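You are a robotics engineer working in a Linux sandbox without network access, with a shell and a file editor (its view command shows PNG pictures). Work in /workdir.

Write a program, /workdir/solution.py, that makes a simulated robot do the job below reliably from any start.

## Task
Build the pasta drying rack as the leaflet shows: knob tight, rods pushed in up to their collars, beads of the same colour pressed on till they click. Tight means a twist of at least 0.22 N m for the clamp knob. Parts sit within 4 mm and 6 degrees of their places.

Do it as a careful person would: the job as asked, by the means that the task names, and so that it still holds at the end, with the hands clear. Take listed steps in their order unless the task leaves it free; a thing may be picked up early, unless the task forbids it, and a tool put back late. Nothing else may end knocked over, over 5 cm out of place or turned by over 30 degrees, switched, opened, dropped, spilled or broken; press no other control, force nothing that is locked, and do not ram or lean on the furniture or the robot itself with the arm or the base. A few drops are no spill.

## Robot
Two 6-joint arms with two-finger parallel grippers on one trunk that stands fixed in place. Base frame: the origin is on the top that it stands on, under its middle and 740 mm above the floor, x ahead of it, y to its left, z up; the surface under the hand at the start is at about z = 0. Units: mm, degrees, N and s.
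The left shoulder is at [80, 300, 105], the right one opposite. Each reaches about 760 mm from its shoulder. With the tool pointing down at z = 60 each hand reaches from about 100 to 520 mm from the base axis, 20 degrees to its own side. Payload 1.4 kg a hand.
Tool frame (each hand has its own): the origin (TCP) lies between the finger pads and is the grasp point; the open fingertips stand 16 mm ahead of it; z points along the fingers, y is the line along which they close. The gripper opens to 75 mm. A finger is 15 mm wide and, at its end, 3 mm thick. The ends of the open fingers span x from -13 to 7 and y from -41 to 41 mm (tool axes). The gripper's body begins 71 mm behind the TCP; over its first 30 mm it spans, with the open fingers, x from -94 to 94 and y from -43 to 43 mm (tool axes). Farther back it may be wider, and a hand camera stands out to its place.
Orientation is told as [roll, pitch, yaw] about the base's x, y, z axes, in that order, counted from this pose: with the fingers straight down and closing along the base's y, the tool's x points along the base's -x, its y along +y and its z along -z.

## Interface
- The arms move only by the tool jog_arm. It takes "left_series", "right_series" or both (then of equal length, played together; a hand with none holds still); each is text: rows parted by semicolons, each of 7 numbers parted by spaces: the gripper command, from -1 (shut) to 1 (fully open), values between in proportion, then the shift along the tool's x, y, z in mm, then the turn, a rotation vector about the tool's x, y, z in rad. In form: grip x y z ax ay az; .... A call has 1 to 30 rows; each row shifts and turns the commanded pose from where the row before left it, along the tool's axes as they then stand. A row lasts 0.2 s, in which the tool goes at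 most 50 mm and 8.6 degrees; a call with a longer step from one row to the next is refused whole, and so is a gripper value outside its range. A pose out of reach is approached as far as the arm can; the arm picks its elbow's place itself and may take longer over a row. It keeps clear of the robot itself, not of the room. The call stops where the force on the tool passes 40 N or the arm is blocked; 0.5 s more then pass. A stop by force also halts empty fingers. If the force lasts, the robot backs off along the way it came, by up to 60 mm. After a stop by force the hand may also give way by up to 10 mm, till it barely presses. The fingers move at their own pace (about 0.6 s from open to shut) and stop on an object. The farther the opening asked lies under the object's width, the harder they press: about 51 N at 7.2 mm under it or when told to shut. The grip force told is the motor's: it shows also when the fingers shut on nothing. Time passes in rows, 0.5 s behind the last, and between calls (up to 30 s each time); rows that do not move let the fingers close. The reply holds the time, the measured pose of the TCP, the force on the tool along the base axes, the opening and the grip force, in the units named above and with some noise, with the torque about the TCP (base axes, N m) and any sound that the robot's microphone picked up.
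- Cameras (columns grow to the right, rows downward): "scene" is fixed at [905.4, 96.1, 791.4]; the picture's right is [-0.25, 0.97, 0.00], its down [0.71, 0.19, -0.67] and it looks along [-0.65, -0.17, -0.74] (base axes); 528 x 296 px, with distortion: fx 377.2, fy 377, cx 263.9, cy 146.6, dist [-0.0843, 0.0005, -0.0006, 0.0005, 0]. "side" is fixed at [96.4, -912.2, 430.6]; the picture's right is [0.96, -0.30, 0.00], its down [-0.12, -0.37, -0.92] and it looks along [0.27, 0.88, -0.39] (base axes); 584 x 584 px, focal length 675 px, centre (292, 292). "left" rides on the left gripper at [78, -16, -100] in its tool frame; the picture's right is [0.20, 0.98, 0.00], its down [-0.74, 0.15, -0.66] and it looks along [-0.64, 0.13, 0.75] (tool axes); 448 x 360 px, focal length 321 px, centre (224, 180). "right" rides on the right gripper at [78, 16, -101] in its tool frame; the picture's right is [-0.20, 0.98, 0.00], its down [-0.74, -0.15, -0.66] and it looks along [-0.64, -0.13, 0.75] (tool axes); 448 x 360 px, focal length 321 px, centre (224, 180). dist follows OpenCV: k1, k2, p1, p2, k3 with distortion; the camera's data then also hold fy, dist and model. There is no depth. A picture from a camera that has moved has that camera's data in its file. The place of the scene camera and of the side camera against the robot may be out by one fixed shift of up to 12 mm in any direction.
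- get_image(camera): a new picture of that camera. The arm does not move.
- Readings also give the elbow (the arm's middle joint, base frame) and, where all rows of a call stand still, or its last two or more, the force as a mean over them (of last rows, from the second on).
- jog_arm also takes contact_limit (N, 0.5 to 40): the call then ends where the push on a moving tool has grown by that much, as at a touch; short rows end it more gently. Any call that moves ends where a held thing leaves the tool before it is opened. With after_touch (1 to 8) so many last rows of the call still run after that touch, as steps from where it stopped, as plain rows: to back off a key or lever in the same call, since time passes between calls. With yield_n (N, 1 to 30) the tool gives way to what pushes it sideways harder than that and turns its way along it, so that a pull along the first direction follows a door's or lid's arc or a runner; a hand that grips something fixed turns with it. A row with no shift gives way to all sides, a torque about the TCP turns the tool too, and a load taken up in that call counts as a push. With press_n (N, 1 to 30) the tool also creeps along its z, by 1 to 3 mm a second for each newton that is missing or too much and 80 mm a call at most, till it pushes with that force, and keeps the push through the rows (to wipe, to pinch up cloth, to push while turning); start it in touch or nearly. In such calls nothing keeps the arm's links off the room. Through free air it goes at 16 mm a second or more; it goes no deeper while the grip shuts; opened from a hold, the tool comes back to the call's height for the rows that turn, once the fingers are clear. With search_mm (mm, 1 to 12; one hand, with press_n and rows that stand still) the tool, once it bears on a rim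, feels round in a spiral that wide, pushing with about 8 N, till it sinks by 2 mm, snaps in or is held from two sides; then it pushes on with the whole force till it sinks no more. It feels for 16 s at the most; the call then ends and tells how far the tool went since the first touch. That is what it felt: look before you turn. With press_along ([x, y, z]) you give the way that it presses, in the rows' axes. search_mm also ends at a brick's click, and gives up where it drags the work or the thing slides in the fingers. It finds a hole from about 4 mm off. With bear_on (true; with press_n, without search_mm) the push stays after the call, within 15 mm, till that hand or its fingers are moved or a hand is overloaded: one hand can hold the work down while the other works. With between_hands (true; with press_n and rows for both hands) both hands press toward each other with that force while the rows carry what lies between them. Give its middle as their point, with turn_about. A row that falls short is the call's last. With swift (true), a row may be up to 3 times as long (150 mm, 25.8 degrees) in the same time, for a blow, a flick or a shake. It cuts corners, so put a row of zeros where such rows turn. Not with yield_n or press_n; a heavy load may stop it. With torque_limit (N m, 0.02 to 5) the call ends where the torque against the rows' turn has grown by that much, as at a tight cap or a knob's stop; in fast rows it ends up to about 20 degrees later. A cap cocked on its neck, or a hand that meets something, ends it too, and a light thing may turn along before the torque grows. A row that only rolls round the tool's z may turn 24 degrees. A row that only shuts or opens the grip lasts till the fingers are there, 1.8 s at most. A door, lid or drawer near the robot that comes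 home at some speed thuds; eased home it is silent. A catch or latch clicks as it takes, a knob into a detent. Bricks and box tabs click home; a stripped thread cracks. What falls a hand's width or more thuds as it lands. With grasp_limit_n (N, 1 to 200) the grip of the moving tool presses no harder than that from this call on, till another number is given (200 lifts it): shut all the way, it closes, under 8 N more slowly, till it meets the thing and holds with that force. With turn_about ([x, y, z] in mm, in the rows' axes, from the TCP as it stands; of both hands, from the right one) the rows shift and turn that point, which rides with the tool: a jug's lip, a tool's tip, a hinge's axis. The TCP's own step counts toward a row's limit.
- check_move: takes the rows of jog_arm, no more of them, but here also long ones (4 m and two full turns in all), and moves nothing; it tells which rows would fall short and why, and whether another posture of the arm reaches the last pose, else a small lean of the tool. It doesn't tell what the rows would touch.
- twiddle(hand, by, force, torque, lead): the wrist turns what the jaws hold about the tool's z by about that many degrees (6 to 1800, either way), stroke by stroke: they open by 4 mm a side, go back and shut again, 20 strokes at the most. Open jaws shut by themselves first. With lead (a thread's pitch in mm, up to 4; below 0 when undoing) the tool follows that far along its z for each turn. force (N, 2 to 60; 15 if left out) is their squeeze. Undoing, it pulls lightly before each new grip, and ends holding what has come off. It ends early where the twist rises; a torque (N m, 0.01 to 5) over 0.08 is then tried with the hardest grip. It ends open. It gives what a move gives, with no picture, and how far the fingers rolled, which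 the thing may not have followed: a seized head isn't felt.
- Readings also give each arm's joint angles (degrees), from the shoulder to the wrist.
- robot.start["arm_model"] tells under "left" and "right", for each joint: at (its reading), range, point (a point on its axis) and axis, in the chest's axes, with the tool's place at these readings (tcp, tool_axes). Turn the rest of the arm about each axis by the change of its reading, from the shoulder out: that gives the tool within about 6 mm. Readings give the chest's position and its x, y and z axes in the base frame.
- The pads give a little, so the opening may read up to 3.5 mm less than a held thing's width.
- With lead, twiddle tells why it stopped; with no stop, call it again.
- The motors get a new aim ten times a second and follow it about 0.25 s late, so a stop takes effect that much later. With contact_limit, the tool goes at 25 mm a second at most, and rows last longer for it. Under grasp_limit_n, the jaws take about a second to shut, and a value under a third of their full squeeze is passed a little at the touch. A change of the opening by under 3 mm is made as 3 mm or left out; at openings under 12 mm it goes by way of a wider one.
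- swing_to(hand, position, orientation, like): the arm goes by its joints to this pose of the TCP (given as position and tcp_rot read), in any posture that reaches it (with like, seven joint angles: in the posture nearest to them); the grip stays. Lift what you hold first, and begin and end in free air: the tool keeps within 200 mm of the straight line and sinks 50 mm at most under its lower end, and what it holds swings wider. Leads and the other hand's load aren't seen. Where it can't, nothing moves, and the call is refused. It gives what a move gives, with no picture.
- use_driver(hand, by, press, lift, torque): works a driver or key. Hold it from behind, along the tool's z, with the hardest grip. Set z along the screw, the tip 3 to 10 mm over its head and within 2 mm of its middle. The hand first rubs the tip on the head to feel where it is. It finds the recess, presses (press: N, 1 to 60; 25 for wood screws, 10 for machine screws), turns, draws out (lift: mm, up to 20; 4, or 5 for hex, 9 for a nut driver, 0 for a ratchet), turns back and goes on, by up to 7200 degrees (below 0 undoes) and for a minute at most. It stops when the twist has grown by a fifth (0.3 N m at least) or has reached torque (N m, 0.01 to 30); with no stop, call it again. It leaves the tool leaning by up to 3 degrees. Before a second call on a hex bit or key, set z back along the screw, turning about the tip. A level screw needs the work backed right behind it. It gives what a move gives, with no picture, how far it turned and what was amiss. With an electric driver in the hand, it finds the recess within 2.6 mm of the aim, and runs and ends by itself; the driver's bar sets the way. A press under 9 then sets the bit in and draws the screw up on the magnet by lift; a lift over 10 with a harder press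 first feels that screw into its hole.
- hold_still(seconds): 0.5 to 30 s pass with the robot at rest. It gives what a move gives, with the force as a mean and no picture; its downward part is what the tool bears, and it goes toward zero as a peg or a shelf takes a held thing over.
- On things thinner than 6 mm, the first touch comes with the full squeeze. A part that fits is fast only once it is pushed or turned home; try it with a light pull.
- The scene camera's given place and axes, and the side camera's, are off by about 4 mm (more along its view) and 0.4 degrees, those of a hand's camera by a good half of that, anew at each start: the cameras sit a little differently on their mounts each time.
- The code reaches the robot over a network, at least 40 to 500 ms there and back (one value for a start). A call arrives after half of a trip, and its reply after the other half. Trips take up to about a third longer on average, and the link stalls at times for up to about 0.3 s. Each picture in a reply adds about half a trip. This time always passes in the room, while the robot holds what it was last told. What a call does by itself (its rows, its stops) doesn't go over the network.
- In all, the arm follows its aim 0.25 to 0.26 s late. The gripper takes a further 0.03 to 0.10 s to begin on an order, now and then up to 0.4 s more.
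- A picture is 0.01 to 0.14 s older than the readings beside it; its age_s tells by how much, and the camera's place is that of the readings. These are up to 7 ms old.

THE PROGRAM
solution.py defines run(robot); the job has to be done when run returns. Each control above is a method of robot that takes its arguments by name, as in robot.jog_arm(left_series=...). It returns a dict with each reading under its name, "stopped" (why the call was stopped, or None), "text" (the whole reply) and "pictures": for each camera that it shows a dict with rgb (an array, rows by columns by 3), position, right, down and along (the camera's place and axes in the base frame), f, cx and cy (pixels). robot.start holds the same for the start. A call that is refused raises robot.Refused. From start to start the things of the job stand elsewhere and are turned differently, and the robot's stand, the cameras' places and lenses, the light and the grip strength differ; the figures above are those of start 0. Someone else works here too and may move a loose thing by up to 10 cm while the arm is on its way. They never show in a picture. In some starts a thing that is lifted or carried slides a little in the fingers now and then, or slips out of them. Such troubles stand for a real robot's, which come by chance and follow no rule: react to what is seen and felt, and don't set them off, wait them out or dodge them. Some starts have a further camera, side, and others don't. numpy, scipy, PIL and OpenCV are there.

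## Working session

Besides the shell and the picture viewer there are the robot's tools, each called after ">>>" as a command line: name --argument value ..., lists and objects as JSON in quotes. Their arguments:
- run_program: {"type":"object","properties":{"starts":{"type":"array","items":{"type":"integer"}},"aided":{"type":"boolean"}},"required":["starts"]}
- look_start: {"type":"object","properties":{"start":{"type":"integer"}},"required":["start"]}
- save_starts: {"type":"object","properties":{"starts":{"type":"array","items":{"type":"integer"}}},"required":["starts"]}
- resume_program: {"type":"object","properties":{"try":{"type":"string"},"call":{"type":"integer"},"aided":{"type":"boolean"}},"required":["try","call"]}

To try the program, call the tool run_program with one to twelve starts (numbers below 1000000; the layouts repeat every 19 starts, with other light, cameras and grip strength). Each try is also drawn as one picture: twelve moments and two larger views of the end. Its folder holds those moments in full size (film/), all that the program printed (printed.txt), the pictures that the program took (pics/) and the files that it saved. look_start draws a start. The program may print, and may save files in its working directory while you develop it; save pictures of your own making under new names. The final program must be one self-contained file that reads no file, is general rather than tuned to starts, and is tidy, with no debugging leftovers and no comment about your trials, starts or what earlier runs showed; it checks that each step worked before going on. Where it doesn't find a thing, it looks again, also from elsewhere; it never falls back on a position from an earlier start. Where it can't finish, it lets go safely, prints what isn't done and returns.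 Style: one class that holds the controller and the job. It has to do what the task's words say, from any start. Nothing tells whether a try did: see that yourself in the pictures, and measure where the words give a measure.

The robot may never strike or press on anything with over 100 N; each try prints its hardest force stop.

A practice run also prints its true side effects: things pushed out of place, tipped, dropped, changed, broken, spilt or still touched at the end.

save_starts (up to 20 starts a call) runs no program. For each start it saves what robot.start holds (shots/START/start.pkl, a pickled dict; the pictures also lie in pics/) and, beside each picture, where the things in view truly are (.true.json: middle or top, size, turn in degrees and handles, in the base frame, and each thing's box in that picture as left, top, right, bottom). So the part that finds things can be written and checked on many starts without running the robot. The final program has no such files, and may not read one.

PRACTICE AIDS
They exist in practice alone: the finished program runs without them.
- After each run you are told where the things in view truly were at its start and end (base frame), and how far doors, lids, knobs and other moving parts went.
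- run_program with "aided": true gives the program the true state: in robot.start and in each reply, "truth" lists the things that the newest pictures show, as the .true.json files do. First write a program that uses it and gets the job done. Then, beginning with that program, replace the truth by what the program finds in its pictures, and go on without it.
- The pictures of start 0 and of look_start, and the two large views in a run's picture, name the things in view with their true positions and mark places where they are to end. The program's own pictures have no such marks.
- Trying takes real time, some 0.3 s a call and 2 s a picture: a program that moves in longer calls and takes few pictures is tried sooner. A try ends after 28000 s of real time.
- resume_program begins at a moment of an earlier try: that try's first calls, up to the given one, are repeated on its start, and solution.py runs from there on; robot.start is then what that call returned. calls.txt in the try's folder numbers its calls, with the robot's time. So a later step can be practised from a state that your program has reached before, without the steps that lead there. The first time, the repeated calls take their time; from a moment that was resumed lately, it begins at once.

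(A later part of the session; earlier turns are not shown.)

```bash
cd /workdir && cat src/b_vision.py src/c_parts.py
```

```text
def ramp(value, low, high):
    return np.clip((value - low) / (high - low), 0, 1)


def paint_maps(rgb):
    """For each paint, how well each pixel agrees with it (0 to 1)."""
    smooth = cv2.GaussianBlur(rgb.astype(np.float32), (0, 0), 0.8)
    level = np.log(smooth + 6)
    warm, gold = level[..., 0] - level[..., 1], level[..., 1] - level[..., 2]
    bright = smooth.max(2)
    washed = ramp(bright, 235, 252)
    maps = {
        "any": np.ones_like(warm),
        "tray": ramp(warm - 0.1 * gold, 0.02, -0.06) * ramp(warm, -0.36, -0.26) * ramp(gold, 0.2, 0.32)
        * ramp(gold, 1.15, 0.95),
        "wood": ramp(gold + 0.25 * washed, 0.5, 0.6) * ramp(gold - 1.5 * warm, 0.05, 0.17) * ramp(bright, 35, 60)
        * ramp(warm + 0.2 * washed, 0.14, 0.22) * ramp(gold - 2 * warm - 0.15 * washed, 0.5, 0.35),
        "brown": ramp(warm, 0.32, 0.42) * ramp(gold - 0.75 * warm, -0.1, 0.1),
        "dark": ramp(bright, 150, 90) * ramp(warm, -0.04, 0.04) * ramp(warm, 0.34, 0.24) * ramp(gold, 0.62, 0.48),
        "paper": ramp(bright, 70, 110) * ramp(warm, -0.06, 0.0) * ramp(warm + gold, 0.62, 0.48) * ramp(gold, 0.0, 0.08),
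        "red": ramp(warm, 0.35, 0.55) * ramp(gold - 0.75 * warm, 0.1, -0.05),
        "yellow": ramp(gold - 2 * warm, 0.35, 0.55) * ramp(warm, -0.06, 0.02) * ramp(gold, 0.55, 0.7)
        * ramp(bright, 50, 90),
        "green": ramp(warm - 0.5 * gold, -0.44, -0.6) * ramp(warm, -0.08, -0.18),
        "blue": ramp(gold + warm, 0.2, -0.05),
    }
    return np.stack([maps[name] for name in PAINTS], -1).astype(np.float32)


def new_view(picture):
    """A picture without its lens's distortion, with the camera's given pose and the paint maps."""
    rgb, centre = np.asarray(picture["rgb"]), np.array([picture["cx"], picture["cy"]]) - 0.5
    if picture.get("dist") is not None:
        lens = np.array([[picture["f"], 0, centre[0]], [0, picture["f"], centre[1]], [0, 0, 1]])
        rgb = cv2.undistort(rgb, lens, np.asarray(picture["dist"], float))
    axes = Rotation.from_matrix(np.array([picture["right"], picture["down"], picture["along"]]).T).as_matrix()
    smooth = cv2.GaussianBlur(rgb.astype(np.float32), (0, 0), 0.6)
    return SimpleNamespace(T=pose(picture["position"], axes), f=picture["f"], centre=centre, rgb=rgb, smooth=smooth,
                           coarse=np.log(cv2.GaussianBlur(smooth, (0, 0), 1.0) + 30), paints=paint_maps(rgb))


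def patched(shots):
    """One picture from (picture, bodies) pairs of a fixed camera, each pixel from where the bodies are farthest."""
    view, rooms = new_view(shots[0][0]), []
    for _, bodies in shots:
        free = np.ones(view.rgb.shape[:2], np.uint8)
        for shape, T in bodies:
            corners = np.clip(project(view, apply(T, shape.cloud)), -5000, 5000).astype(np.int32)
            cv2.fillConvexPoly(free, cv2.convexHull(corners), 0)
        rooms.append(cv2.distanceTransform(free, cv2.DIST_L2, 3) - cv2.distanceTransform(1 - free, cv2.DIST_L2, 3))
    choice = np.argmax(rooms, axis=0)[None, ..., None]
    return dict(shots[0][0], rgb=np.take_along_axis(np.array([shot[0]["rgb"] for shot in shots]), choice, 0)[0])


def paint_at(view, pixels, paints):
    """Agreement of the pixels (one row of them for each entry of paints) with those paints."""
    height, width = view.rgb.shape[:2]
    column = np.clip(np.rint(pixels[..., 0]), 0, width - 1).astype(int)
    row = np.clip(np.rint(pixels[..., 1]), 0, height - 1).astype(int)
    return view.paints[row, column, paints.reshape((-1,) + (1,) * (pixels.ndim - 2))]


def outline(view, shape, T, blockers):
    """The shape's edge points that the view should show; borders are those at which their paint ends."""
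    eye = view.T[:3, 3]
    points, outs, paints = visible_edges(shape, apply(inv(T), eye))
    world = apply(T, points)
    pixels = project(view, world)
    keep = in_frame(view, pixels, 4) & ((world - eye) @ view.T[:3, 2] > 20)
    keep[keep] = ~hidden(eye, world[keep], [(shape, T, -0.3), *blockers])
    world, outs = world[keep], outs[keep] @ T[:3, :3].T
    beyond = 2 * (world + 2 * outs) - eye
    alike = [(shape, T, 0), *(body for body in blockers if body[0].paint == shape.paint)]
    borders = (paints[keep] > 0) & ((paints[keep] != shape.paint) | ~hidden(eye, beyond, alike))
    return SimpleNamespace(points=points[keep], pixels=pixels[keep], normals=unit((outs @ view.T[:3, :3])[:, :2]),
                           outs=outs, paints=paints[keep], borders=borders, share=keep.sum() / max(len(keep), 1))


def edge_profiles(view, edges, reach):
    """For the places along each edge point's normal: their worth with and nearly without the paint, and offsets."""
    steps = np.arange(-reach - 2, reach + 3)
    line = edges.pixels[:, None] + steps[:, None] * edges.normals[:, None]
    along = edges.normals[:, None, ::-1] * (1.2, -1.2)
    colour = sum(sample(view.smooth, line + k * along) for k in (-1, 0, 1)) / 3
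    slope = np.linalg.norm(colour[:, 2:] - colour[:, :-2], axis=2)
    before, middle, after = slope[:, :-2], slope[:, 1:-1], slope[:, 2:]
    peak = (middle >= before) & (middle > after)
    places = steps[2:-2] + np.where(peak, 0.5 * (after - before) / np.maximum(2 * middle - before - after, 1e-3), 0)
    contrast = middle / (colour[:, 2:-2].mean(2) + 30)
    own = paint_at(view, line[:, 2:-2] - 2 * edges.normals[:, None], edges.paints)
    own *= 1 - edges.borders[:, None] * paint_at(view, line[:, 2:-2] + 2.5 * edges.normals[:, None], edges.paints)
    strength = peak * ramp(contrast, 0.05, 0.2) * in_frame(view, line[:, 2:-2])
    return strength * (0.35 + 0.65 * own), strength * (0.75 + 0.25 * own), places


def edge_slopes(view, T, edges):
    """How far each edge point moves along its normal, in pixels, for a nudge of the shape."""
    in_view = inv(view.T) @ T
    local = apply(in_view, edges.points)
    n, depth = edges.normals, local[:, 2:]
    push = np.c_[n, -(n * local[:, :2]).sum(1, keepdims=True) / depth] * view.f / depth @ in_view[:3, :3]
    return np.c_[push, np.cross(edges.points, push)]


def fit_edges(view, shape, start, expected, spread, blockers, reach=8):
    """Fits a shape to the picture's edges, from start on, held to expected by the covariance spread."""
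    T, firmness = start, np.linalg.inv(spread + np.diag([1e-4] * 3 + [1e-8] * 3))
    for reach in (reach, max(reach // 2, 3), 3, 2):
        edges = outline(view, shape, T, blockers)
        if len(edges.points) < 10:
            return None
        worth, strength, places = edge_profiles(view, edges, reach + 1)
        slopes, pull = edge_slopes(view, T, edges), offset(T, expected)
        rows, step = np.arange(len(worth)), np.zeros(6)
        for width in np.geomspace(reach * 0.6, max(reach * 0.2, 0.6), 5):
            miss = places - (slopes @ step)[:, None]
            votes = worth / (1 + (miss / width) ** 2) ** 2
            best = votes.argmax(1)
            weight = votes[rows, best] / (0.6 + width) ** 2
            information = slopes.T @ (slopes * weight[:, None])
            step = np.linalg.solve(information + firmness, slopes.T @ (weight * places[rows, best]) + firmness @ pull)
        T = nudge(T, step)
    support = (strength * np.exp(-(miss / 1.3) ** 2)).max(1)
    colours = paint_at(view, edges.pixels - 2 * edges.normals, edges.paints)[edges.paints >= PAINTS.index("red")]
    return SimpleNamespace(T=T, information=information, match=support.mean(), count=len(support), edges=edges,
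                           support=support, colours=colours)


def best_fit(view, shape, starts, expected, spread, blockers, reach):
    fits = [fit_edges(view, shape, start, expected, spread, blockers, reach) for start in starts]
    return max(filter(None, fits), key=lambda fit: fit.match * fit.count ** 0.3, default=None)


def sight_doubt(view, fit):
    """How wrong a fit's distance may be, since blur and rounded edges change a thing's size in the picture."""
    sight = apply(inv(fit.T), view.T[:3, 3]) - fit.edges.points.mean(0)
    sight = np.r_[sight * 0.6 / np.ptp(fit.edges.pixels, axis=0).mean(), 0, 0, 0]
    return np.outer(sight, sight)


def border_score(view, inner, outer, paints):
    """For points just inside and outside of a border: how well the picture shows the paint ending there."""
    inner, outer = project(view, inner), project(view, outer)
    seen = in_frame(view, inner) & in_frame(view, outer)
    contrast = ramp(np.linalg.norm(sample(view.coarse, inner) - sample(view.coarse, outer), axis=-1), 0.08, 0.3)
    return (seen * (0.3 * contrast + 0.7 * (paint_at(view, inner, paints) - paint_at(view, outer, paints)))).sum(0)


def border_points(view, shape, T, count):
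    """Some points on a shape's borders, whether in the picture or not, their ways outward and their paints."""
    wide = SimpleNamespace(T=pose(view.T[:3, 3], align(Z, T[:3, 3] - view.T[:3, 3])), f=0.1, centre=view.centre,
                           rgb=view.rgb)
    edges = outline(wide, shape, T, [])
    rows = np.flatnonzero(edges.borders)
    if len(rows):
        shares = np.cumsum(np.bincount(edges.paints[rows])[edges.paints[rows]] ** -0.6)
        rows = rows[np.searchsorted(shares, np.linspace(0, shares[-1], count))]
    return apply(T, edges.points[rows]), edges.outs[rows], edges.paints[rows]


def search_places(view, shape, rests, centre, reach, step, count=5):
    """The likeliest poses of a shape that lies as one of the rests, shifted to within reach of centre."""
    cells = int(np.ceil(reach / 80))
    middles = (np.arange(cells) - (cells - 1) / 2) * 2 * reach / cells
    shifts, found = grid(*[np.arange(-reach / cells, reach / cells + 1, step)] * 2, 0), []
    for middle, rest in product(grid(centre[0] + middles, centre[1] + middles, 0), rests):
        points, outs, paints = border_points(view, shape, shifted(rest, middle), 60)
        points, outs = points[:, None] + shifts, 0.7 * step * outs[:, None]
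        score = border_score(view, points - outs, points + outs, paints) / 60
        found.append((score.max(), shifted(rest, middle + shifts[score.argmax()])))
    return sorted(found, key=lambda entry: -entry[0])[:count]


def search_tilt(views, bodies):
    """The turn of a camera, the same in all of its views, by which they agree best with the known bodies."""
    turns = Rotation.from_rotvec(np.radians(grid(*[np.arange(-9, 9.1, 0.75)] * 2, np.arange(-7.5, 8, 1.5))))
    score = 0
    for view, (shape, T) in product(views, bodies):
        points, outs, paints = border_points(view, shape, T, 50)
        ends = [np.einsum("kji,nj->nki", turns.as_matrix(), apply(inv(view.T), points + side * outs))
                for side in (-6, 6)]
        score = score + border_score(view, *(apply(view.T, end) for end in ends), paints)
    return turns[score.argmax()].as_matrix()


# ---------------------------------------------------------------- the parts (sizes in mm)

HANDS = ("left", "right")
HOLES = {"red": -88.0, "yellow": -42.0, "green": 42.0, "blue": 88.0}
BASE_TOP, TRAY_TOP, HOLDER_TOP = 30.0, 16.0, 8.0
POST_FOOT, POST_SHOULDER, POST_NECK, POST_TOP = 22.0, 130.5, 155.3, 181.0
BEAM_HALF = np.array([108.0, 15.0, 13.0])
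DISC_TOP, KNOB_TOP = 12.0, 30.0
ROD_TIP, COLLAR_FACE = 120.0, -15.0


def base_shape():
    shape = new_shape("wood")
    add_box(shape, "wood", (-95, -75, 3), (95, 75, BASE_TOP))
    add_outline(shape, "wood", rectangle(14.2, 9.2, BASE_TOP), Z, inside=False)
    return shape


def tray_shape():
    shape = new_shape("tray")
    add_box(shape, "tray", (-120, -120, 0), (120, 120, TRAY_TOP))
    return shape


def holder_shape():
    shape = new_shape("tray")
    add_box(shape, "tray", (-100, -140, 0), (100, 140, HOLDER_TOP))
    for y in (-75, 75):
        add_box(shape, "tray", (-95, y - 4.8, HOLDER_TOP), (95, y + 4.8, 24), bottom=False)
    return shape


def leaflet_shape():
    """The leaning sheet and its stand; the origin is the middle of the sheet's foot."""
    shape = new_shape("paper")
    sheet = np.array([(0, -210, 2), (0, 210, 2), (111, 210, 265), (111, -210, 265)], float)
    add_solid(shape, np.vstack([sheet, grid(193, [-210, 210], 0)]), 10)
    add_outline(shape, "paper", sheet, unit((-265, 0, 111)))
    return shape


def post_shape():
    shape = new_shape("brown")
    add_box(shape, "brown", (-13.4, -9, 0), (13.4, 9, POST_FOOT))
    add_box(shape, "brown", (-17.55, -13.05, POST_FOOT), (17.55, 13.05, POST_SHOULDER), 1.7)
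    add_box(shape, "brown", (-12.7, -8.1, POST_SHOULDER), (12.7, 8.1, POST_NECK), 1, bottom=False)
    add_lathe(shape, "any", Z, [(POST_NECK, 3.5), (POST_TOP - 0.7, 3.5), (POST_TOP, 2.9)], [2])
    return shape


def beam_shape():
    """x runs from the red hole to the blue one; the rings are on the -y side."""
    shape = new_shape("wood")
    side, top = BEAM_HALF[1:]
    add_box(shape, "wood", -BEAM_HALF, BEAM_HALF, 1)
    add_outline(shape, "wood", rectangle(13.2, 8.2, top), Z, inside=False)
    for colour, x in HOLES.items():
        add_outline(shape, colour, [(x - 11, -12, top), (x + 11, -12, top), (x, 12, top)], Z)
        add_circle(shape, colour, np.array([x, -side, 0]), -Y, 11)
        add_circle(shape, "any", np.array([x, -side, 0]), -Y, 5.2)
        add_circle(shape, "wood", np.array([x, side, 0]), Y, 5.2, inside=False)
    return shape


def disc_shape():
    shape = new_shape("brown")
    add_lathe(shape, "brown", Z, [(0, 18.2), (DISC_TOP, 18.2)], [0, 1])
    add_circle(shape, "brown", DISC_TOP * Z, Z, 4.3, inside=False)
    return shape


def knob_shape():
    shape = new_shape("dark")
    add_lathe(shape, "dark", Z, [(0, 9.7), (16, 9.7)], [0])
    add_lathe(shape, "dark", Z, [(16, 14.9), (17.5, 16.2), (KNOB_TOP - 2, 16.2), (KNOB_TOP, 14.2)], soft=range(4))
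    return shape


def rod_shape(colour):
    """y runs from the head to the tip."""
    shape = new_shape("wood")
    add_lathe(shape, "wood", Y, [(107.6, 3.7), (ROD_TIP - 1, 3.7), (ROD_TIP, 2.9)], [2])
    add_lathe(shape, "wood", Y, [(COLLAR_FACE, 5), (107.6, 5)], [1])
    add_lathe(shape, "wood", Y, [(-97.7, 5), (-23, 5)])
    add_lathe(shape, colour, Y, [(-23, 9), (COLLAR_FACE, 9)], [0, 1])
    add_lathe(shape, colour, Y, [(-118.7, 6.3), (-113.1, 10.65), (-103.5, 10.65), (-97.7, 6)], soft=range(4))
    return shape


def bead_shape(colour):
    """The bore opens toward -y."""
    shape = new_shape(colour)
    add_lathe(shape, colour, Y, [(-10.8, 7.7), (-6.7, 10.7), (6.3, 10.7), (10.5, 7.4)], [0], [1, 2, 3])
    add_circle(shape, colour, -10.8 * Y, -Y, 4.5, inside=False)
    return shape


@lru_cache(maxsize=None)
def hand_shape(gap, camera=True):
    """The gripper in its tool frame."""
    shape = new_shape()
    levels = [(16, -5, 6.4, 2.6), (13, -10, 6.5, 3), (-13, -28, 7.4, 6.8), (-30, -40, 8, 13.2), (-48, -76, 9, 20),
              (-49, -94, 11, 22), (-62, -94, 11, 22)]
    for side in (1, -1):
        for part in (levels[:3], levels[2:4], levels[3:5], levels[5:]):
            add_solid(shape, np.vstack([grid([x0, x1], [side * gap / 2, side * (gap / 2 + thick)], z)
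                                        for z, x0, x1, thick in part]))
    add_solid(shape, grid([-90, 8], [-45, 45], [-85, -56]), 8)
    add_solid(shape, np.vstack([(-44, 0, z) + 33 * ring(Z, 8) for z in (-85, -190)]), 10)
    if camera:
        add_solid(shape, grid([62, 96], [-33, 33], [-118, -84]), 8)
        add_solid(shape, np.vstack([grid(62, [-22, 22], [-118, -100]), grid(-14, [-10, 10], [-150, -130])]), 10)
    return shape


def finger_outline():
    """The open fingers as their own camera sees them."""
    shape = new_shape()
    for side in (1, -1):
        points = np.array([(6.3, 40.1, 15.1), (7.3, 44.3, -13.1), (8.3, 54.5, -40), (-10.5, 37.9, 12),
                           (-39.8, 37.9, -30), (6.3, 37.9, 15.1)]) * (1, side, 1)
        for a, b, inward in ((0, 1, -side * Y), (1, 2, -side * Y), (3, 4, side * Y), (5, 0, -Z)):
            add_edge(shape, "any", points[a], points[b], X, X, inward)
    return shape


def tube_shape(a, b, radius):
    shape = new_shape()
    ball = np.vstack([ring(Z, 8), np.eye(3), -np.eye(3), unit(grid(*[[-1, 1]] * 3))]) * radius
    add_solid(shape, np.vstack([a + ball, b + ball]), 15)
    return shape


POINT = tube_shape(np.zeros(3), np.zeros(3), 1)
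PLAY = doubt(0.4, (0.2, 0.2, 1))


def new_rest(height, turns=(0,), twins=(), tilt=(0, 0, 0), give=(0.3, 0.1), level=None):
    """A way in which a thing may lie: its origin at a height over the ground, tilted by so many degrees.

    A search tries the turns and then the twins, which hardly change the outline. give tells by how many mm and
    degrees it may lie askew, and level the only ground on which it can lie so."""
    return SimpleNamespace(T=pose(height * Z, rot(np.radians(tilt))), turns=turns, twins=twins, give=give, level=level)


RESTS = {
    "tray": [new_rest(0, range(-45, 45, 8), level=0)],
    "holder": [new_rest(0, range(-40, 41, 5), level=0)],
    "leaflet": [new_rest(0, range(-30, 31, 5), level=0)],
    "base": [new_rest(0, range(-90, 90, 10), level=0)],
    "post": [new_rest(-12, range(-90, 90, 30), [90], level=TRAY_TOP), new_rest(0, range(-90, 90, 30), [90]),
             new_rest(12.7, range(0, 360, 6), [180], 90 * X, (2, 2)), new_rest(17.3, range(0, 360, 6), [180], 90 * Y, (2, 2))],
    "beam": [new_rest(13, range(0, 360, 6), [180]), new_rest(18, range(0, 360, 6), [180], give=(4, 4))],
    "disc": [new_rest(0), new_rest(13, range(0, 360, 30), (), 45 * X, (3, 10))],
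    "knob": [new_rest(0), new_rest(16.2, range(0, 360, 30), (), 90 * Y), new_rest(KNOB_TOP, tilt=180 * X),
             new_rest(9.2, range(0, 360, 30), (), 70 * Y, (1, 4))],
    "rod": [new_rest(21, range(0, 360, 4), level=HOLDER_TOP), new_rest(8.6, range(0, 360, 4), (), -1.3 * X, (3, 2))],
    "bead": [new_rest(10, twins=range(30, 360, 30)), new_rest(10.8, tilt=90 * X), new_rest(10.5, tilt=-90 * X)],
}


def rests_of(name):
    return RESTS[name.split()[-1]]


def grips(point, yaws, leans, ahead=0.0):
    """Poses of the tool that have a point of the part so far ahead of the TCP."""
    return [pose(point, heading(yaw, lean)) @ pose(-ahead * Z) for yaw in yaws for lean in leans]


def new_kind(hands, widths, opening, axes, sames, grasps, holds=(), lays=(0,), tilts=(0,), play=PLAY):
    """How a kind of part is handled.

    widths: its size between the jaws along each of its axes; opening: how much wider the jaws open for it;
    axes: those that the jaws square; sames: the turns about the first axis that leave it looking the same;
    grasps: the tool's poses on it for fitting it, best first; holds: further ones, for laying it down anew;
    lays: the numbers of the rests in which it may be laid down; tilts: how far askew it may then be let go;
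    play: how loosely it sits once it is fitted."""
    return SimpleNamespace(hands=hands, widths=np.array(widths), opening=opening, axes=axes, grasps=grasps, lays=lays,
                           holds=[*holds, *grasps], tilts=tilts, play=play,
                           sames=[pose(R=spin(axes[0], turn)) for turn in sames])


def kind_of(name):
    return KINDS[name.split()[-1]]


def width_in(name, grasp):
    return np.linalg.norm(kind_of(name).widths * grasp[:3, 1])


def new_seat(parent, place, way, tip, depth, over, stays, probes, force, watch=None):
    """Where a part sits on its parent and the way by which it goes there.

    Its tip meets the parent a depth before the seat. It is clear of the parent farther off than over, and it stays
    by itself nearer than stays. It goes in by stages, as deep as the probes tell, and home with a force.
    watch: the points of the parent to keep in sight meanwhile, and the camera's distance, direction and lean."""
    return SimpleNamespace(parent=parent, local=pose(place), way=way, tip=np.array(tip), depth=depth, over=over,
                           stays=stays, probes=probes, force=force, watch=watch)


APPROACH, LIFT, HOVER = 50.0, 30.0, 14.0
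KNOB_TRAVEL, KNOB_PITCH = 7.0, 1.25
UPSIDE_DOWN = RESTS["knob"][2].T
KINDS = {
    "post": new_kind(HANDS, (34.6, 25.5, 0), 28, (Z, X), (0, 180),
                     grips((0, 0, 116), (0, 90), (25, 32, 40, 18)) + grips((0, 0, 105), (0, 90), (65, 78), 9),
                     lays=(2, 3), play=doubt((0.4, 0.4, 0.2), (0.1, 0.1, 1))),
    "beam": new_kind(HANDS, (0, 30, 26), 26, (X, Z), (0,), grips((0, 0, 7), [0], (32, 38, 43, 25)),
                     grips((0, 0, 7), (0, 180), (0, 15))),
    "disc": new_kind(HANDS, (37, 37, 12), 19, (Z,), range(0, 360, 15), grips((-8, 0, 18.8), [0], (30, 38)),
                     grips((0, 0, 6), [0], (0, 15, 50, 65, 80), 13), tilts=(0, 20, 35)),
    "knob": new_kind(HANDS, (32, 32, 30), 22, (Z,), range(0, 360, 15),
                     grips((-4, 0, 25), [0], (35, 42, 28)) + grips((0, 0, 22.5), [0], (50, 58), 5),
                     [inv(UPSIDE_DOWN) @ hold for hold in grips((0, 0, 7), [0], (45, 38), 14)]
                     + grips((0, 0, 23), [0], (0, 15, 70), 8), lays=(0, 1), tilts=(0, -20, 20)),
    "rod": new_kind(("right",), (10, 0, 10), 30, (Y,), range(0, 360, 10),
                    grips((0, -48, 1), [90], (30, 20, 10, 40, 25, 15, 0)) + grips((0, -46, 0), [90], (30, 20, 10), 11),
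                    [hold for y in (-46, 10) for hold in grips((0, y, 0), (90, -90), (0, 20), 11)],
                    lays=(1,), play=doubt((0.3, 1.5, 0.3), 1)),
    "bead": new_kind(("left",), (20.5, 21, 20.5), 20, (Y,), range(0, 360, 10), grips((0, 0.5, 0), [-90], (30, 20, 10, 40), 12.5),
                     grips((0, 0, 0), (90, -90), (0, 20, -15, -25, 45, 60), 12.5), tilts=(0, 20)),
}
COLOURS = ("blue", "green", "yellow", "red")
SEATS = {
    "post": new_seat("base", (0, 0, 8), -Z, (0, 0, 0), 22, 22, 15, (8, 22), 4, (grid(0, 0, (30, 55)), 230, 70, 15)),
    "beam": new_seat("post", (0, 0, 143), -Z, (0, 0, -13), 25, 51, 40, (8, 25), 5, (grid(0, 0, (150, 175)), 230, 70, 35)),
    "disc": new_seat("post", (0, 0, 156), -Z, (0, 0, 0), 25, 25, 19, (8, 25), 4, (grid(0, 0, (165, 190)), 230, 70, 35)),
    "knob": new_seat("post", (0, 0, 168), -Z, (0, 0, 0), 13, 13, 9, (8,), 4, (grid(0, 0, (175, 195)), 230, 70, 35)),
    **{colour + " rod": new_seat("beam", (x, 0, 0), Y, (0, ROD_TIP, 0), 135, 135, 100, (12, 26, 48, 75, 105, 135), 1,
                                 (grid(x, (-55, -90), 0), 290, 40, 32)) for colour, x in HOLES.items()},
    **{colour + " bead": new_seat(colour + " rod", (0, 119, 0), -Y, (0, -11, 0), 12, 25, -9, (10,), 26) for colour in HOLES},
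}
```

```bash
cd /workdir && cat src/d_arm.py src/e_see.py
```

```text
# ---------------------------------------------------------------- the arms

OTHER = {"left": "right", "right": "left"}
FULL_GAP = 75.0
SELF_GUARDS = (26.0, 18.5)  # room between a gripper and its own arm: ample, and the least that the robot allows
STIFFNESS = np.radians([80, 80, 80, 10, 10, 10])  # N m for each degree by which a joint trails its command
FRICTION = 0.2  # degrees by which a moving joint trails its command
LINK_MASSES = (1.4, 1.0, 0.45, 0.4, 0.7)
# Joint errors in degrees, by rows: fixed offset, sag for each N m, backlash, and what is new after each move.
JOINT_ERRORS = np.array([[0, -0.2, 0, 0, 0, 0], [0, 0.05, 0.12, 0.1, 0.1, 0],
                         [-0.12, -0.03, -0.02, -0.02, -0.03, -0.02], [0, 0, 0, 0, 0, 0]])
JOINT_DOUBTS = np.array([[0.8, 0.6, 1.3, 3, 3, 2.5], [0.01, 0.08, 0.15, 0.25, 0.4, 0.01], [0.05] * 6,
                         [0.05, 0.05, 0.06, 0.1, 0.1, 0.1]])


def new_arm(model, chest):
    joints = [i for i, (low, high) in enumerate(model["range"]) if high > low]
    points = np.array(model["point"])[joints] + chest
    tool = pose(np.add(model["tcp"], chest), Rotation.from_matrix(np.array(model["tool_axes"]).T).as_matrix())
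    foot = points[0] * (1, 1, 0)
    return SimpleNamespace(
        joints=joints, zero=np.array(model["at"])[joints], limits=np.array(model["range"])[joints].T, points=points,
        axes=unit(np.array(model["axis"])[joints]), tool=tool, foot=foot,
        links=[tube_shape(foot + 20 * Z, foot + 90 * Z, 48), tube_shape(points[1], points[2], 36),
               tube_shape(points[2], points[3], 40), tube_shape(points[3], points[4], 42)],
        errors=JOINT_ERRORS.copy(), shift=np.zeros(3), play=np.zeros(6), q=np.array(model["at"])[joints],
        slack=np.zeros(6), sag=np.zeros(6), push=np.zeros(6), grip=1.0, held=None, width=0.0)


def chain(arm, q):
    """The tool's pose, a point and the axis of each joint, and how each link has moved from the model."""
    T, links = np.eye(4), []
    for point, turn in zip(arm.points, arm.axes * np.radians(q - arm.zero)[:, None]):
        R = rot(turn)
        T = T @ pose(point - R @ point, R)
        links.append(T)
    links = np.array(links)
    points = np.einsum("kij,kj->ki", links[:, :3, :3], arm.points) + links[:, :3, 3]
    return T @ arm.tool, points, np.einsum("kij,kj->ki", links[:, :3, :3], arm.axes), links


def error_factors(arm, q):
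    """What the rows of the joint errors are multiplied by in this posture."""
    T, points, axes, _ = chain(arm, q)
    centres = np.vstack([(points[1:3] + points[2:4]) / 2, points[4:], points[5] + 50 * T[:3, 2]])
    weights = np.triu(np.ones((6, 5)), -1) * LINK_MASSES * 9.81e-3
    levers = weights @ centres - weights.sum(1, keepdims=True) * points
    return np.array([np.ones(6), (np.cross(levers, -Z) * axes).sum(1), arm.play, np.ones(6)])


def joint_errors(arm, q):
    return (arm.errors * error_factors(arm, q)).sum(0)


def bearing(arm, point):
    """The compass direction of a point as seen from the arm's foot."""
    return np.degrees(np.arctan2(point[1] - arm.foot[1], point[0] - arm.foot[0]))


def heading_of(T):
    return yaw_of(T @ pose(R=TOOL_DOWN))


def strain(arm, T):
    """A quick rating of a tool pose: low with level jaws and fingers that point down and away from the arm's foot."""
    if T[2, 2] > 0.3 or abs(T[2, 1]) > 0.8:
        return np.inf
    return 12 * abs(T[2, 1]) + abs(wrap(heading_of(T) - bearing(arm, T[:3, 3]))) / 30


def solve_joints(arm, T, q=None):
    """The joint angles that put the model's tool at T, found from q on; None where there are none."""
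    if q is None:
        turn = bearing(arm, apply(T, apply(inv(arm.tool), arm.points[5])))
        roll = wrap(heading_of(T) - turn)
        q = np.array([turn * arm.axes[0, 2], 10, 90, 55, 90, np.clip(roll, -110, 110) * arm.axes[5, 2]])
    for _ in range(30):
        now, points, axes, _ = chain(arm, q)
        miss = np.r_[T[:3, 3] - now[:3, 3], 200 * rotvec(T[:3, :3] @ now[:3, :3].T)]
        if miss @ miss < 1e-3:
            return q
        slopes = np.c_[np.cross(axes, now[:3, 3] - points), 200 * axes]
        step = np.degrees(np.linalg.solve(slopes @ slopes.T + 25 * np.eye(6), slopes @ miss))
        q = q + step * min(1, 25 / np.abs(step).max())
    return None


def joint_room(arm, q):
    """How many degrees the nearest joint is from its stop."""
    return -np.inf if q is None else min((q - arm.limits[0]).min(), (arm.limits[1] - q).min())


def flex(arm, q, force, twist=(0, 0, 0), point=(0, 0, 0)):
    """By how many degrees the command must lead the joints for the tool to exert a force (N) and a twist (N m)."""
    T, points, axes, _ = chain(arm, q)
    return ((np.cross(apply(T, point) - points, force) / 1000 + twist) * axes).sum(1) / STIFFNESS


def tool_reading(reply, hand):
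    turn = Rotation.from_euler("xyz", reply[hand + "_tcp_rot"], degrees=True).as_matrix()
    return pose(reply[hand + "_position"], turn @ TOOL_DOWN)


def paced(poses, pace):
    """Poses along the given ones, at most pace mm apart (a degree counts as 6 mm), starting and ending gently."""
    steps = [offset(a, b) for a, b in zip(poses, poses[1:])]
    marks = np.r_[0, np.cumsum([max(*size_of(step) * (1, 6), 1e-6) for step in steps])]
    count = 1
    while True:
        lengths = np.minimum(np.minimum(np.arange(count) + 1, count - np.arange(count)) / 3, 1)
        if lengths.sum() * pace >= marks[-1]:
            break
        count += 1
    places = np.interp(np.cumsum(lengths) / lengths.sum() * marks[-1], marks, np.arange(len(poses)))
    starts = np.minimum(places.astype(int), len(steps) - 1)
    return [blend(poses[i], poses[i + 1], place - i) for i, place in zip(starts, places)]


# ---------------------------------------------------------------- the controller and the job

MODEL_DOUBT = doubt(0.2, 0.15)
LEAST_MATCH, LEAST_WORTH = 0.45, 0.45
SURPRISE = 25.0
RACK_PLAY = doubt((1.5, 1.5, 0.2), (0.5, 0.5, 0.8))
MOST_TROUBLE, GOOD_RACK, EASIEST_RACK = 40.0, 20.0, 10.0
DRAG_FORCE, TIGHT = 4.0, 0.46
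STANDS = ("tray", "holder")
REGIONS = {"base": ((300, 0), 220), "tray": ((320, 230), 160), "holder": ((320, -300), 160), "leaflet": ((450, 0), 160)}


class RackBuilder:
    """Keeps one joint estimate of the arms' errors, the cameras and the parts, and builds the rack with it."""

    def __init__(self, robot):
        self.robot, self.random, self.swerve, self.guard = robot, np.random.default_rng(0), 0, SELF_GUARDS[0]
        self.spread, self.things, self.arms, self.fitted = np.zeros((0, 0)), {}, {}, set()
        for hand in HANDS:
            self.arms[hand] = new_arm(robot.start["arm_model"][hand], np.array(robot.start["chest position"]))
            self.arms[hand].slot = self.add_unknowns(np.diag(JOINT_DOUBTS.ravel() ** 2))
            self.arms[hand].shift_slot = self.add_unknowns(np.eye(3) * 40 ** 2)
        self.read(robot.start)
        for hand, arm in self.arms.items():
            self.expect(hand, None, arm.reading, doubt(3, 50))
            arm.command = arm.reading
            arm.mount = inv(arm.reading) @ new_view(robot.start["pictures"][hand]).T
            self.add_thing(hand + " camera", new_shape())
            self.put(hand + " camera", hand, arm.mount, doubt(2.5, 0.25))
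            self.add_thing(hand + " fingers", finger_outline())
            self.put(hand + " fingers", hand, np.eye(4), doubt(0.15, 0.1))
        self.add_thing("scene camera", new_shape())
        self.put("scene camera", None, new_view(robot.start["pictures"]["scene"]).T, doubt(9, 0.45))
        self.add_thing("mast", tube_shape((30, 0, 0), (-20, 0, 400), 45))
        self.put("mast", None, np.eye(4), doubt(0, 0))
        self.add_thing("tray", tray_shape(), 9)
        self.add_thing("holder", holder_shape(), 9)
        self.add_thing("leaflet", leaflet_shape(), 10, roughness=15)
        self.add_thing("base", base_shape(), 9)
        self.add_thing("post", post_shape(), 6)
        self.add_thing("beam", beam_shape(), 6)
        self.add_thing("disc", disc_shape())
        self.add_thing("knob", knob_shape())
        for colour in HOLES:
            self.add_thing(colour + " rod", rod_shape(colour))
            self.add_thing(colour + " bead", bead_shape(colour))

    # ------------------------------------------------------------ the estimate

    def add_unknowns(self, spread):
        first = len(self.spread)
        self.spread = block_diag(self.spread, spread)
        return slice(first, len(self.spread))

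    def add_thing(self, name, shape, step=4, roughness=1.0):
        """A search for the thing tries places a step apart; its freedom tells how it may move unnoticed."""
        self.things[name] = SimpleNamespace(shape=shape, step=step, roughness=roughness, parent=None, local=None, lost=False,
                                            freedom=np.zeros((6, 6)), slot=self.add_unknowns(np.zeros((6, 6))))

    def known(self, name):
        thing = self.things[name]
        return thing.local is not None and not thing.lost and (thing.parent not in self.things or self.known(thing.parent))

    def put(self, name, parent, local, spread):
        """Starts a thing's estimate anew, as a pose on its parent (a hand, another thing or the table)."""
        thing = self.things[name]
        thing.parent, thing.local, thing.lost = parent, local, False
        self.spread[thing.slot] = self.spread[:, thing.slot] = 0
        self.spread[thing.slot, thing.slot] = spread

    def put_lying(self, name, T, shift, turn, give=(0.3, 0.1)):
        """Starts the estimate of a thing that lies loose, with doubts about its place and its turn."""
        self.put(name, None, T, level_doubt(T, (shift, shift, give[0]), (give[1], give[1], turn)))
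        self.things[name].freedom = level_doubt(T, (30, 30, 0.3), (0.1, 0.1, 12)) * (name not in STANDS)

    def loosen(self, name, spread):
        slot = self.things[name].slot
        self.spread[slot, slot] += spread

    def place(self, name):
        """Where a hand's tool or a thing truly is."""
        if name is None:
            return np.eye(4)
        if name in self.arms:
            return self.arms[name].true
        return self.place(self.things[name].parent) @ self.things[name].local

    def motions(self, name):
        """How a hand or thing moves in the base frame with each of the unknowns."""
        slopes = np.zeros((6, len(self.spread)))
        if name in self.arms:
            slopes[:, self.arms[name].slot] = self.arms[name].slopes
            slopes[:3, self.arms[name].shift_slot] = np.eye(3)
        elif name is not None:
            slopes = self.motions(self.things[name].parent)
            slopes[:, self.things[name].slot] += adjoint(self.place(name))
        return slopes

    def slopes_between(self, frame, name):
        """How a thing moves against a frame with each of the unknowns, along its own axes."""
        return adjoint(inv(self.place(name))) @ (self.motions(name) - self.motions(frame))

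    def spread_between(self, frame, name):
        slopes = self.slopes_between(frame, name)
        return slopes @ self.spread @ slopes.T

    def refresh(self, hand):
        arm = self.arms[hand]
        factors = error_factors(arm, arm.q)
        T, points, axes, _ = chain(arm, arm.q + (arm.errors * factors).sum(0))
        twists = np.radians(np.c_[np.cross(points + arm.shift, axes), axes].T)
        arm.true = shifted(T, arm.shift)
        arm.slopes = (twists[:, None] * factors).reshape(6, -1)

    def learn(self, slopes, information, pull):
        """One Kalman step; pull is the measured difference times its information."""
        shared = self.spread @ slopes.T
        gain = shared @ np.linalg.inv(np.eye(6) + information @ slopes @ shared)
        change = gain @ pull
        self.spread = self.spread - gain @ information @ shared.T
        self.spread = (self.spread + self.spread.T) / 2
        for thing in self.things.values():
            if thing.local is not None:
                thing.local = nudge(thing.local, change[thing.slot])
        for hand, arm in self.arms.items():
            arm.errors = arm.errors + change[arm.slot].reshape(arm.errors.shape)
            arm.shift = arm.shift + change[arm.shift_slot]
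            self.refresh(hand)

    def expect(self, name, frame, local, spread):
        """Takes it as measured that a thing lies at a pose in a frame."""
        information = np.linalg.inv(spread)
        miss = offset(self.place(name), self.place(frame) @ local)
        self.learn(self.slopes_between(frame, name), information, information @ miss)

    def attach(self, name, parent):
        """From now on the thing moves with this parent."""
        thing, change = self.things[name], np.eye(len(self.spread))
        change[thing.slot] = self.slopes_between(parent, name)
        thing.parent, thing.local = parent, inv(self.place(parent)) @ self.place(name)
        self.spread = change @ self.spread @ change.T

    def note_posture(self, hand, reading, near):
        """Takes in a new reading of the tool; joints that have turned sit anew in their backlash."""
        arm = self.arms[hand]
        q = solve_joints(arm, reading, near)
        q = near if q is None else q
        turn = q - arm.q
        arm.play = np.clip(arm.play + turn / 0.15, -1, 1)
        kept = np.ones(len(self.spread))
        kept[arm.slot][-6:] = np.exp(-np.abs(turn) / 3)
        arm.errors[-1] *= kept[arm.slot][-6:]
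        self.spread *= np.outer(kept, kept)
        self.spread[arm.slot, arm.slot] += np.diag((1 - kept[arm.slot] ** 2) * JOINT_DOUBTS.ravel() ** 2)
        arm.q, arm.reading = q, reading
        self.refresh(hand)

    def read(self, reply):
        for hand, arm in self.arms.items():
            self.note_posture(hand, tool_reading(reply, hand), np.array(reply[hand + "_joint angles"])[arm.joints])
            arm.gap, arm.force = reply[hand + "_finger_gap"], np.array(reply[hand + "_force"])
        return reply

    # ------------------------------------------------------------ seeing

    def picture(self, hand):
        view = new_view(self.robot.get_image(camera=hand)["pictures"][hand])
        arm, other = self.arms[hand], OTHER[hand]
        view.camera, view.hand, view.reading, view.q = hand + " camera", hand, view.T @ inv(arm.mount), arm.q
        view.fingers, view.bodies = hand_shape(round(arm.gap), False), self.bodies(other, self.arms[other].q)
        return self.recall(view)

    def recall(self, view):
        """Sets the estimate to the posture in which a view was taken."""
        if view.hand:
            self.note_posture(view.hand, view.reading, view.q)
        view.T = self.place(view.camera)
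        return view

    def holdings(self):
        return {arm.held: hand for hand, arm in self.arms.items() if arm.held}

    def solids(self, but=()):
        return [(thing.shape, self.place(name)) for name, thing in self.things.items()
                if name not in but and self.known(name) and thing.shape.solids]

    def blockers(self, view, name):
        """All that may hide a thing in a view."""
        if not self.things[name].shape.solids:
            return [(*body, 0.7) for body in self.solids()]
        own = [(view.fingers, view.T @ inv(self.things[view.camera].local))] if view.hand else []
        return [(*body, 0.7) for body in self.solids([name]) + view.bodies + own]

    def track(self, view, name, guess=None, least=LEAST_MATCH):
        """Fits a thing near its expected pose. Tells whether it is there, or None if the view doesn't show it."""
        thing, expected, spread = self.things[name], self.place(name), self.spread_between(view.camera, name)
        blockers = self.blockers(view, name)
        starts = [expected] if guess is None else [guess, expected]
        edges = outline(view, thing.shape, starts[0], blockers)
        if len(edges.points) < 20 or np.ptp(edges.pixels, axis=0).max() < 14:
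            return None
        slopes = edge_slopes(view, expected, edges)
        blur = np.sqrt(((slopes @ spread) * slopes).sum(1).mean())
        room = 4 * spread + doubt(0.8, 0.6)
        if blur > 2.5:
            steps = self.random.multivariate_normal(np.zeros(6), spread * min(1, 8 / blur) ** 2, 5)
            starts += [nudge(starts[0], step) for step in steps]
        fit = best_fit(view, thing.shape, starts, expected, room, blockers, int(np.clip(3 + 2 * blur, 4, 12)))
        if fit and fit.match < 0.6 and name in self.holdings():
            starts = [nudge(expected, step) for step in self.random.multivariate_normal(np.zeros(6), thing.freedom, 40)]
            slid = best_fit(view, thing.shape, starts, expected, room + thing.freedom, blockers, 9)
            if slid and slid.match > max(fit.match + 0.15, 0.6) and slid.count > 0.6 * fit.count:
                fit, room = slid, room + thing.freedom
        if fit is None or fit.match < least:
            return False
        step = offset(expected, fit.T)
        noise = thing.roughness ** 2 * MODEL_DOUBT + sight_doubt(view, fit) + doubt(*0.1 * size_of(step))
        if surprise(step, spread + noise) > SURPRISE:
            if surprise(step, spread + noise + thing.freedom) < SURPRISE:
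                self.loosen(name, thing.freedom)
            else:
                noise = noise + np.outer(step, step)
        soften = np.linalg.inv(np.eye(6) + fit.information @ noise)
        pull = (fit.information + np.linalg.inv(room)) @ step
        self.learn(self.slopes_between(view.camera, name), soften @ fit.information, soften @ pull)
        view.T, thing.lost = self.place(view.camera), False
        return True

    def ground(self, point, but=None):
        """The heights on which a thing at a point of the base frame may rest: two where it is near an edge."""
        levels = []
        for name, top in (("base", BASE_TOP), ("tray", TRAY_TOP), ("holder", HOLDER_TOP)):
            if name != but and self.known(name):
                beyond = (np.abs(apply(inv(self.place(name)), point)) - self.things[name].shape.high)[:2].max()
                if beyond < -10:
                    return [top]
                levels += [top] * int(beyond < 10)
        return levels + [0.0]

    def judge(self, views, name, T, give):
        """How well the views show a thing that lies about at T, and its fit in each of them."""
        fits, shape = [], self.things[name].shape
        for view in views:
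            sway = adjoint(inv(T)) @ view.sway
            spread = sway @ self.spread @ sway.T + level_doubt(T, (6, 6, give[0]), (give[1], give[1], 400 / shape.radius))
            fits.append(fit_edges(view, shape, T, T, spread, self.blockers(view, name), 9))
        shown = [fit for fit in fits if fit]
        if not shown:
            return 0, fits
        colours = np.concatenate([fit.colours for fit in shown])
        worth = np.average([fit.match for fit in shown], weights=[fit.count for fit in shown])
        share = min(sum(fit.edges.share for fit in shown), 1)
        return worth * min(share / 0.3, 1) * share ** 0.15 * (1 - 0.5 * (1 - colours).sum() / (len(colours) + 3)), fits

    def guess_places(self, views, name, rest, centre, reach, levels, count):
        """The likeliest poses of a thing that lies in one way, on one of the levels, within reach of a centre."""
        thing, guesses = self.things[name], []
        for view, level in product(views, levels):
            if rest.level in (None, level):
                poses = [flat(0, 0, level, turn) @ rest.T for turn in rest.turns]
                guesses += [(score, T) for score, T in search_places(view, thing.shape, poses, centre, reach, thing.step)
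                            if score > 0.08 and (len(levels) == 1 or level in self.ground(apply(T, thing.shape.centre), name))]
        guesses = [T for _, T in sorted(guesses, key=lambda guess: -guess[0])[:count]]
        return guesses + [turned(T, spin(Z, turn), apply(T, thing.shape.centre)) for T in guesses[:2] for turn in rest.twins]

    def find(self, views, name, centre, reach, levels=(0,), rests=None):
        """Searches views for a thing that lies in its usual way or in one of the given ones."""
        rests = rests or rests_of(name)[:1]
        for view in views:
            view.sway = self.motions(self.recall(view).camera)
        verdicts = [(*self.judge(views, name, T, rest.give), T, rest) for rest in rests
                    for T in self.guess_places(views, name, rest, centre, reach, levels, 8 if rest is rests[0] else 4)]
        worth, fits, T, rest = max(verdicts, default=(0, None, None, None), key=lambda entry: (
            entry[0] - LEAST_WORTH - 0.015 * entry[3].give[0]) * sum(fit.count for fit in entry[1] if fit))
        if worth < LEAST_WORTH:
            return False
        sightings = sorted(((view, inv(view.T) @ fit.T, fit.match * fit.count) for view, fit in zip(views, fits) if fit),
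                           key=lambda sighting: -sighting[2])
        self.put_lying(name, T, 30, 12, rest.give)
        for view, local, _ in sightings:
            self.track(self.recall(view), name, view.T @ local)
        return True

    def behold(self, hand):
        """Takes a picture and improves the estimate by the stands that it shows."""
        view = self.picture(hand)
        for name in filter(self.known, STANDS):
            self.track(view, name)
        return view

    def look(self, hand, *names):
        """Takes a picture, follows the named things and those in the hands in it, and tells which it saw."""
        view = self.behold(hand)
        return {name: self.known(name) and self.track(view, name) for name in dict.fromkeys([*names, *self.holdings()])}
```

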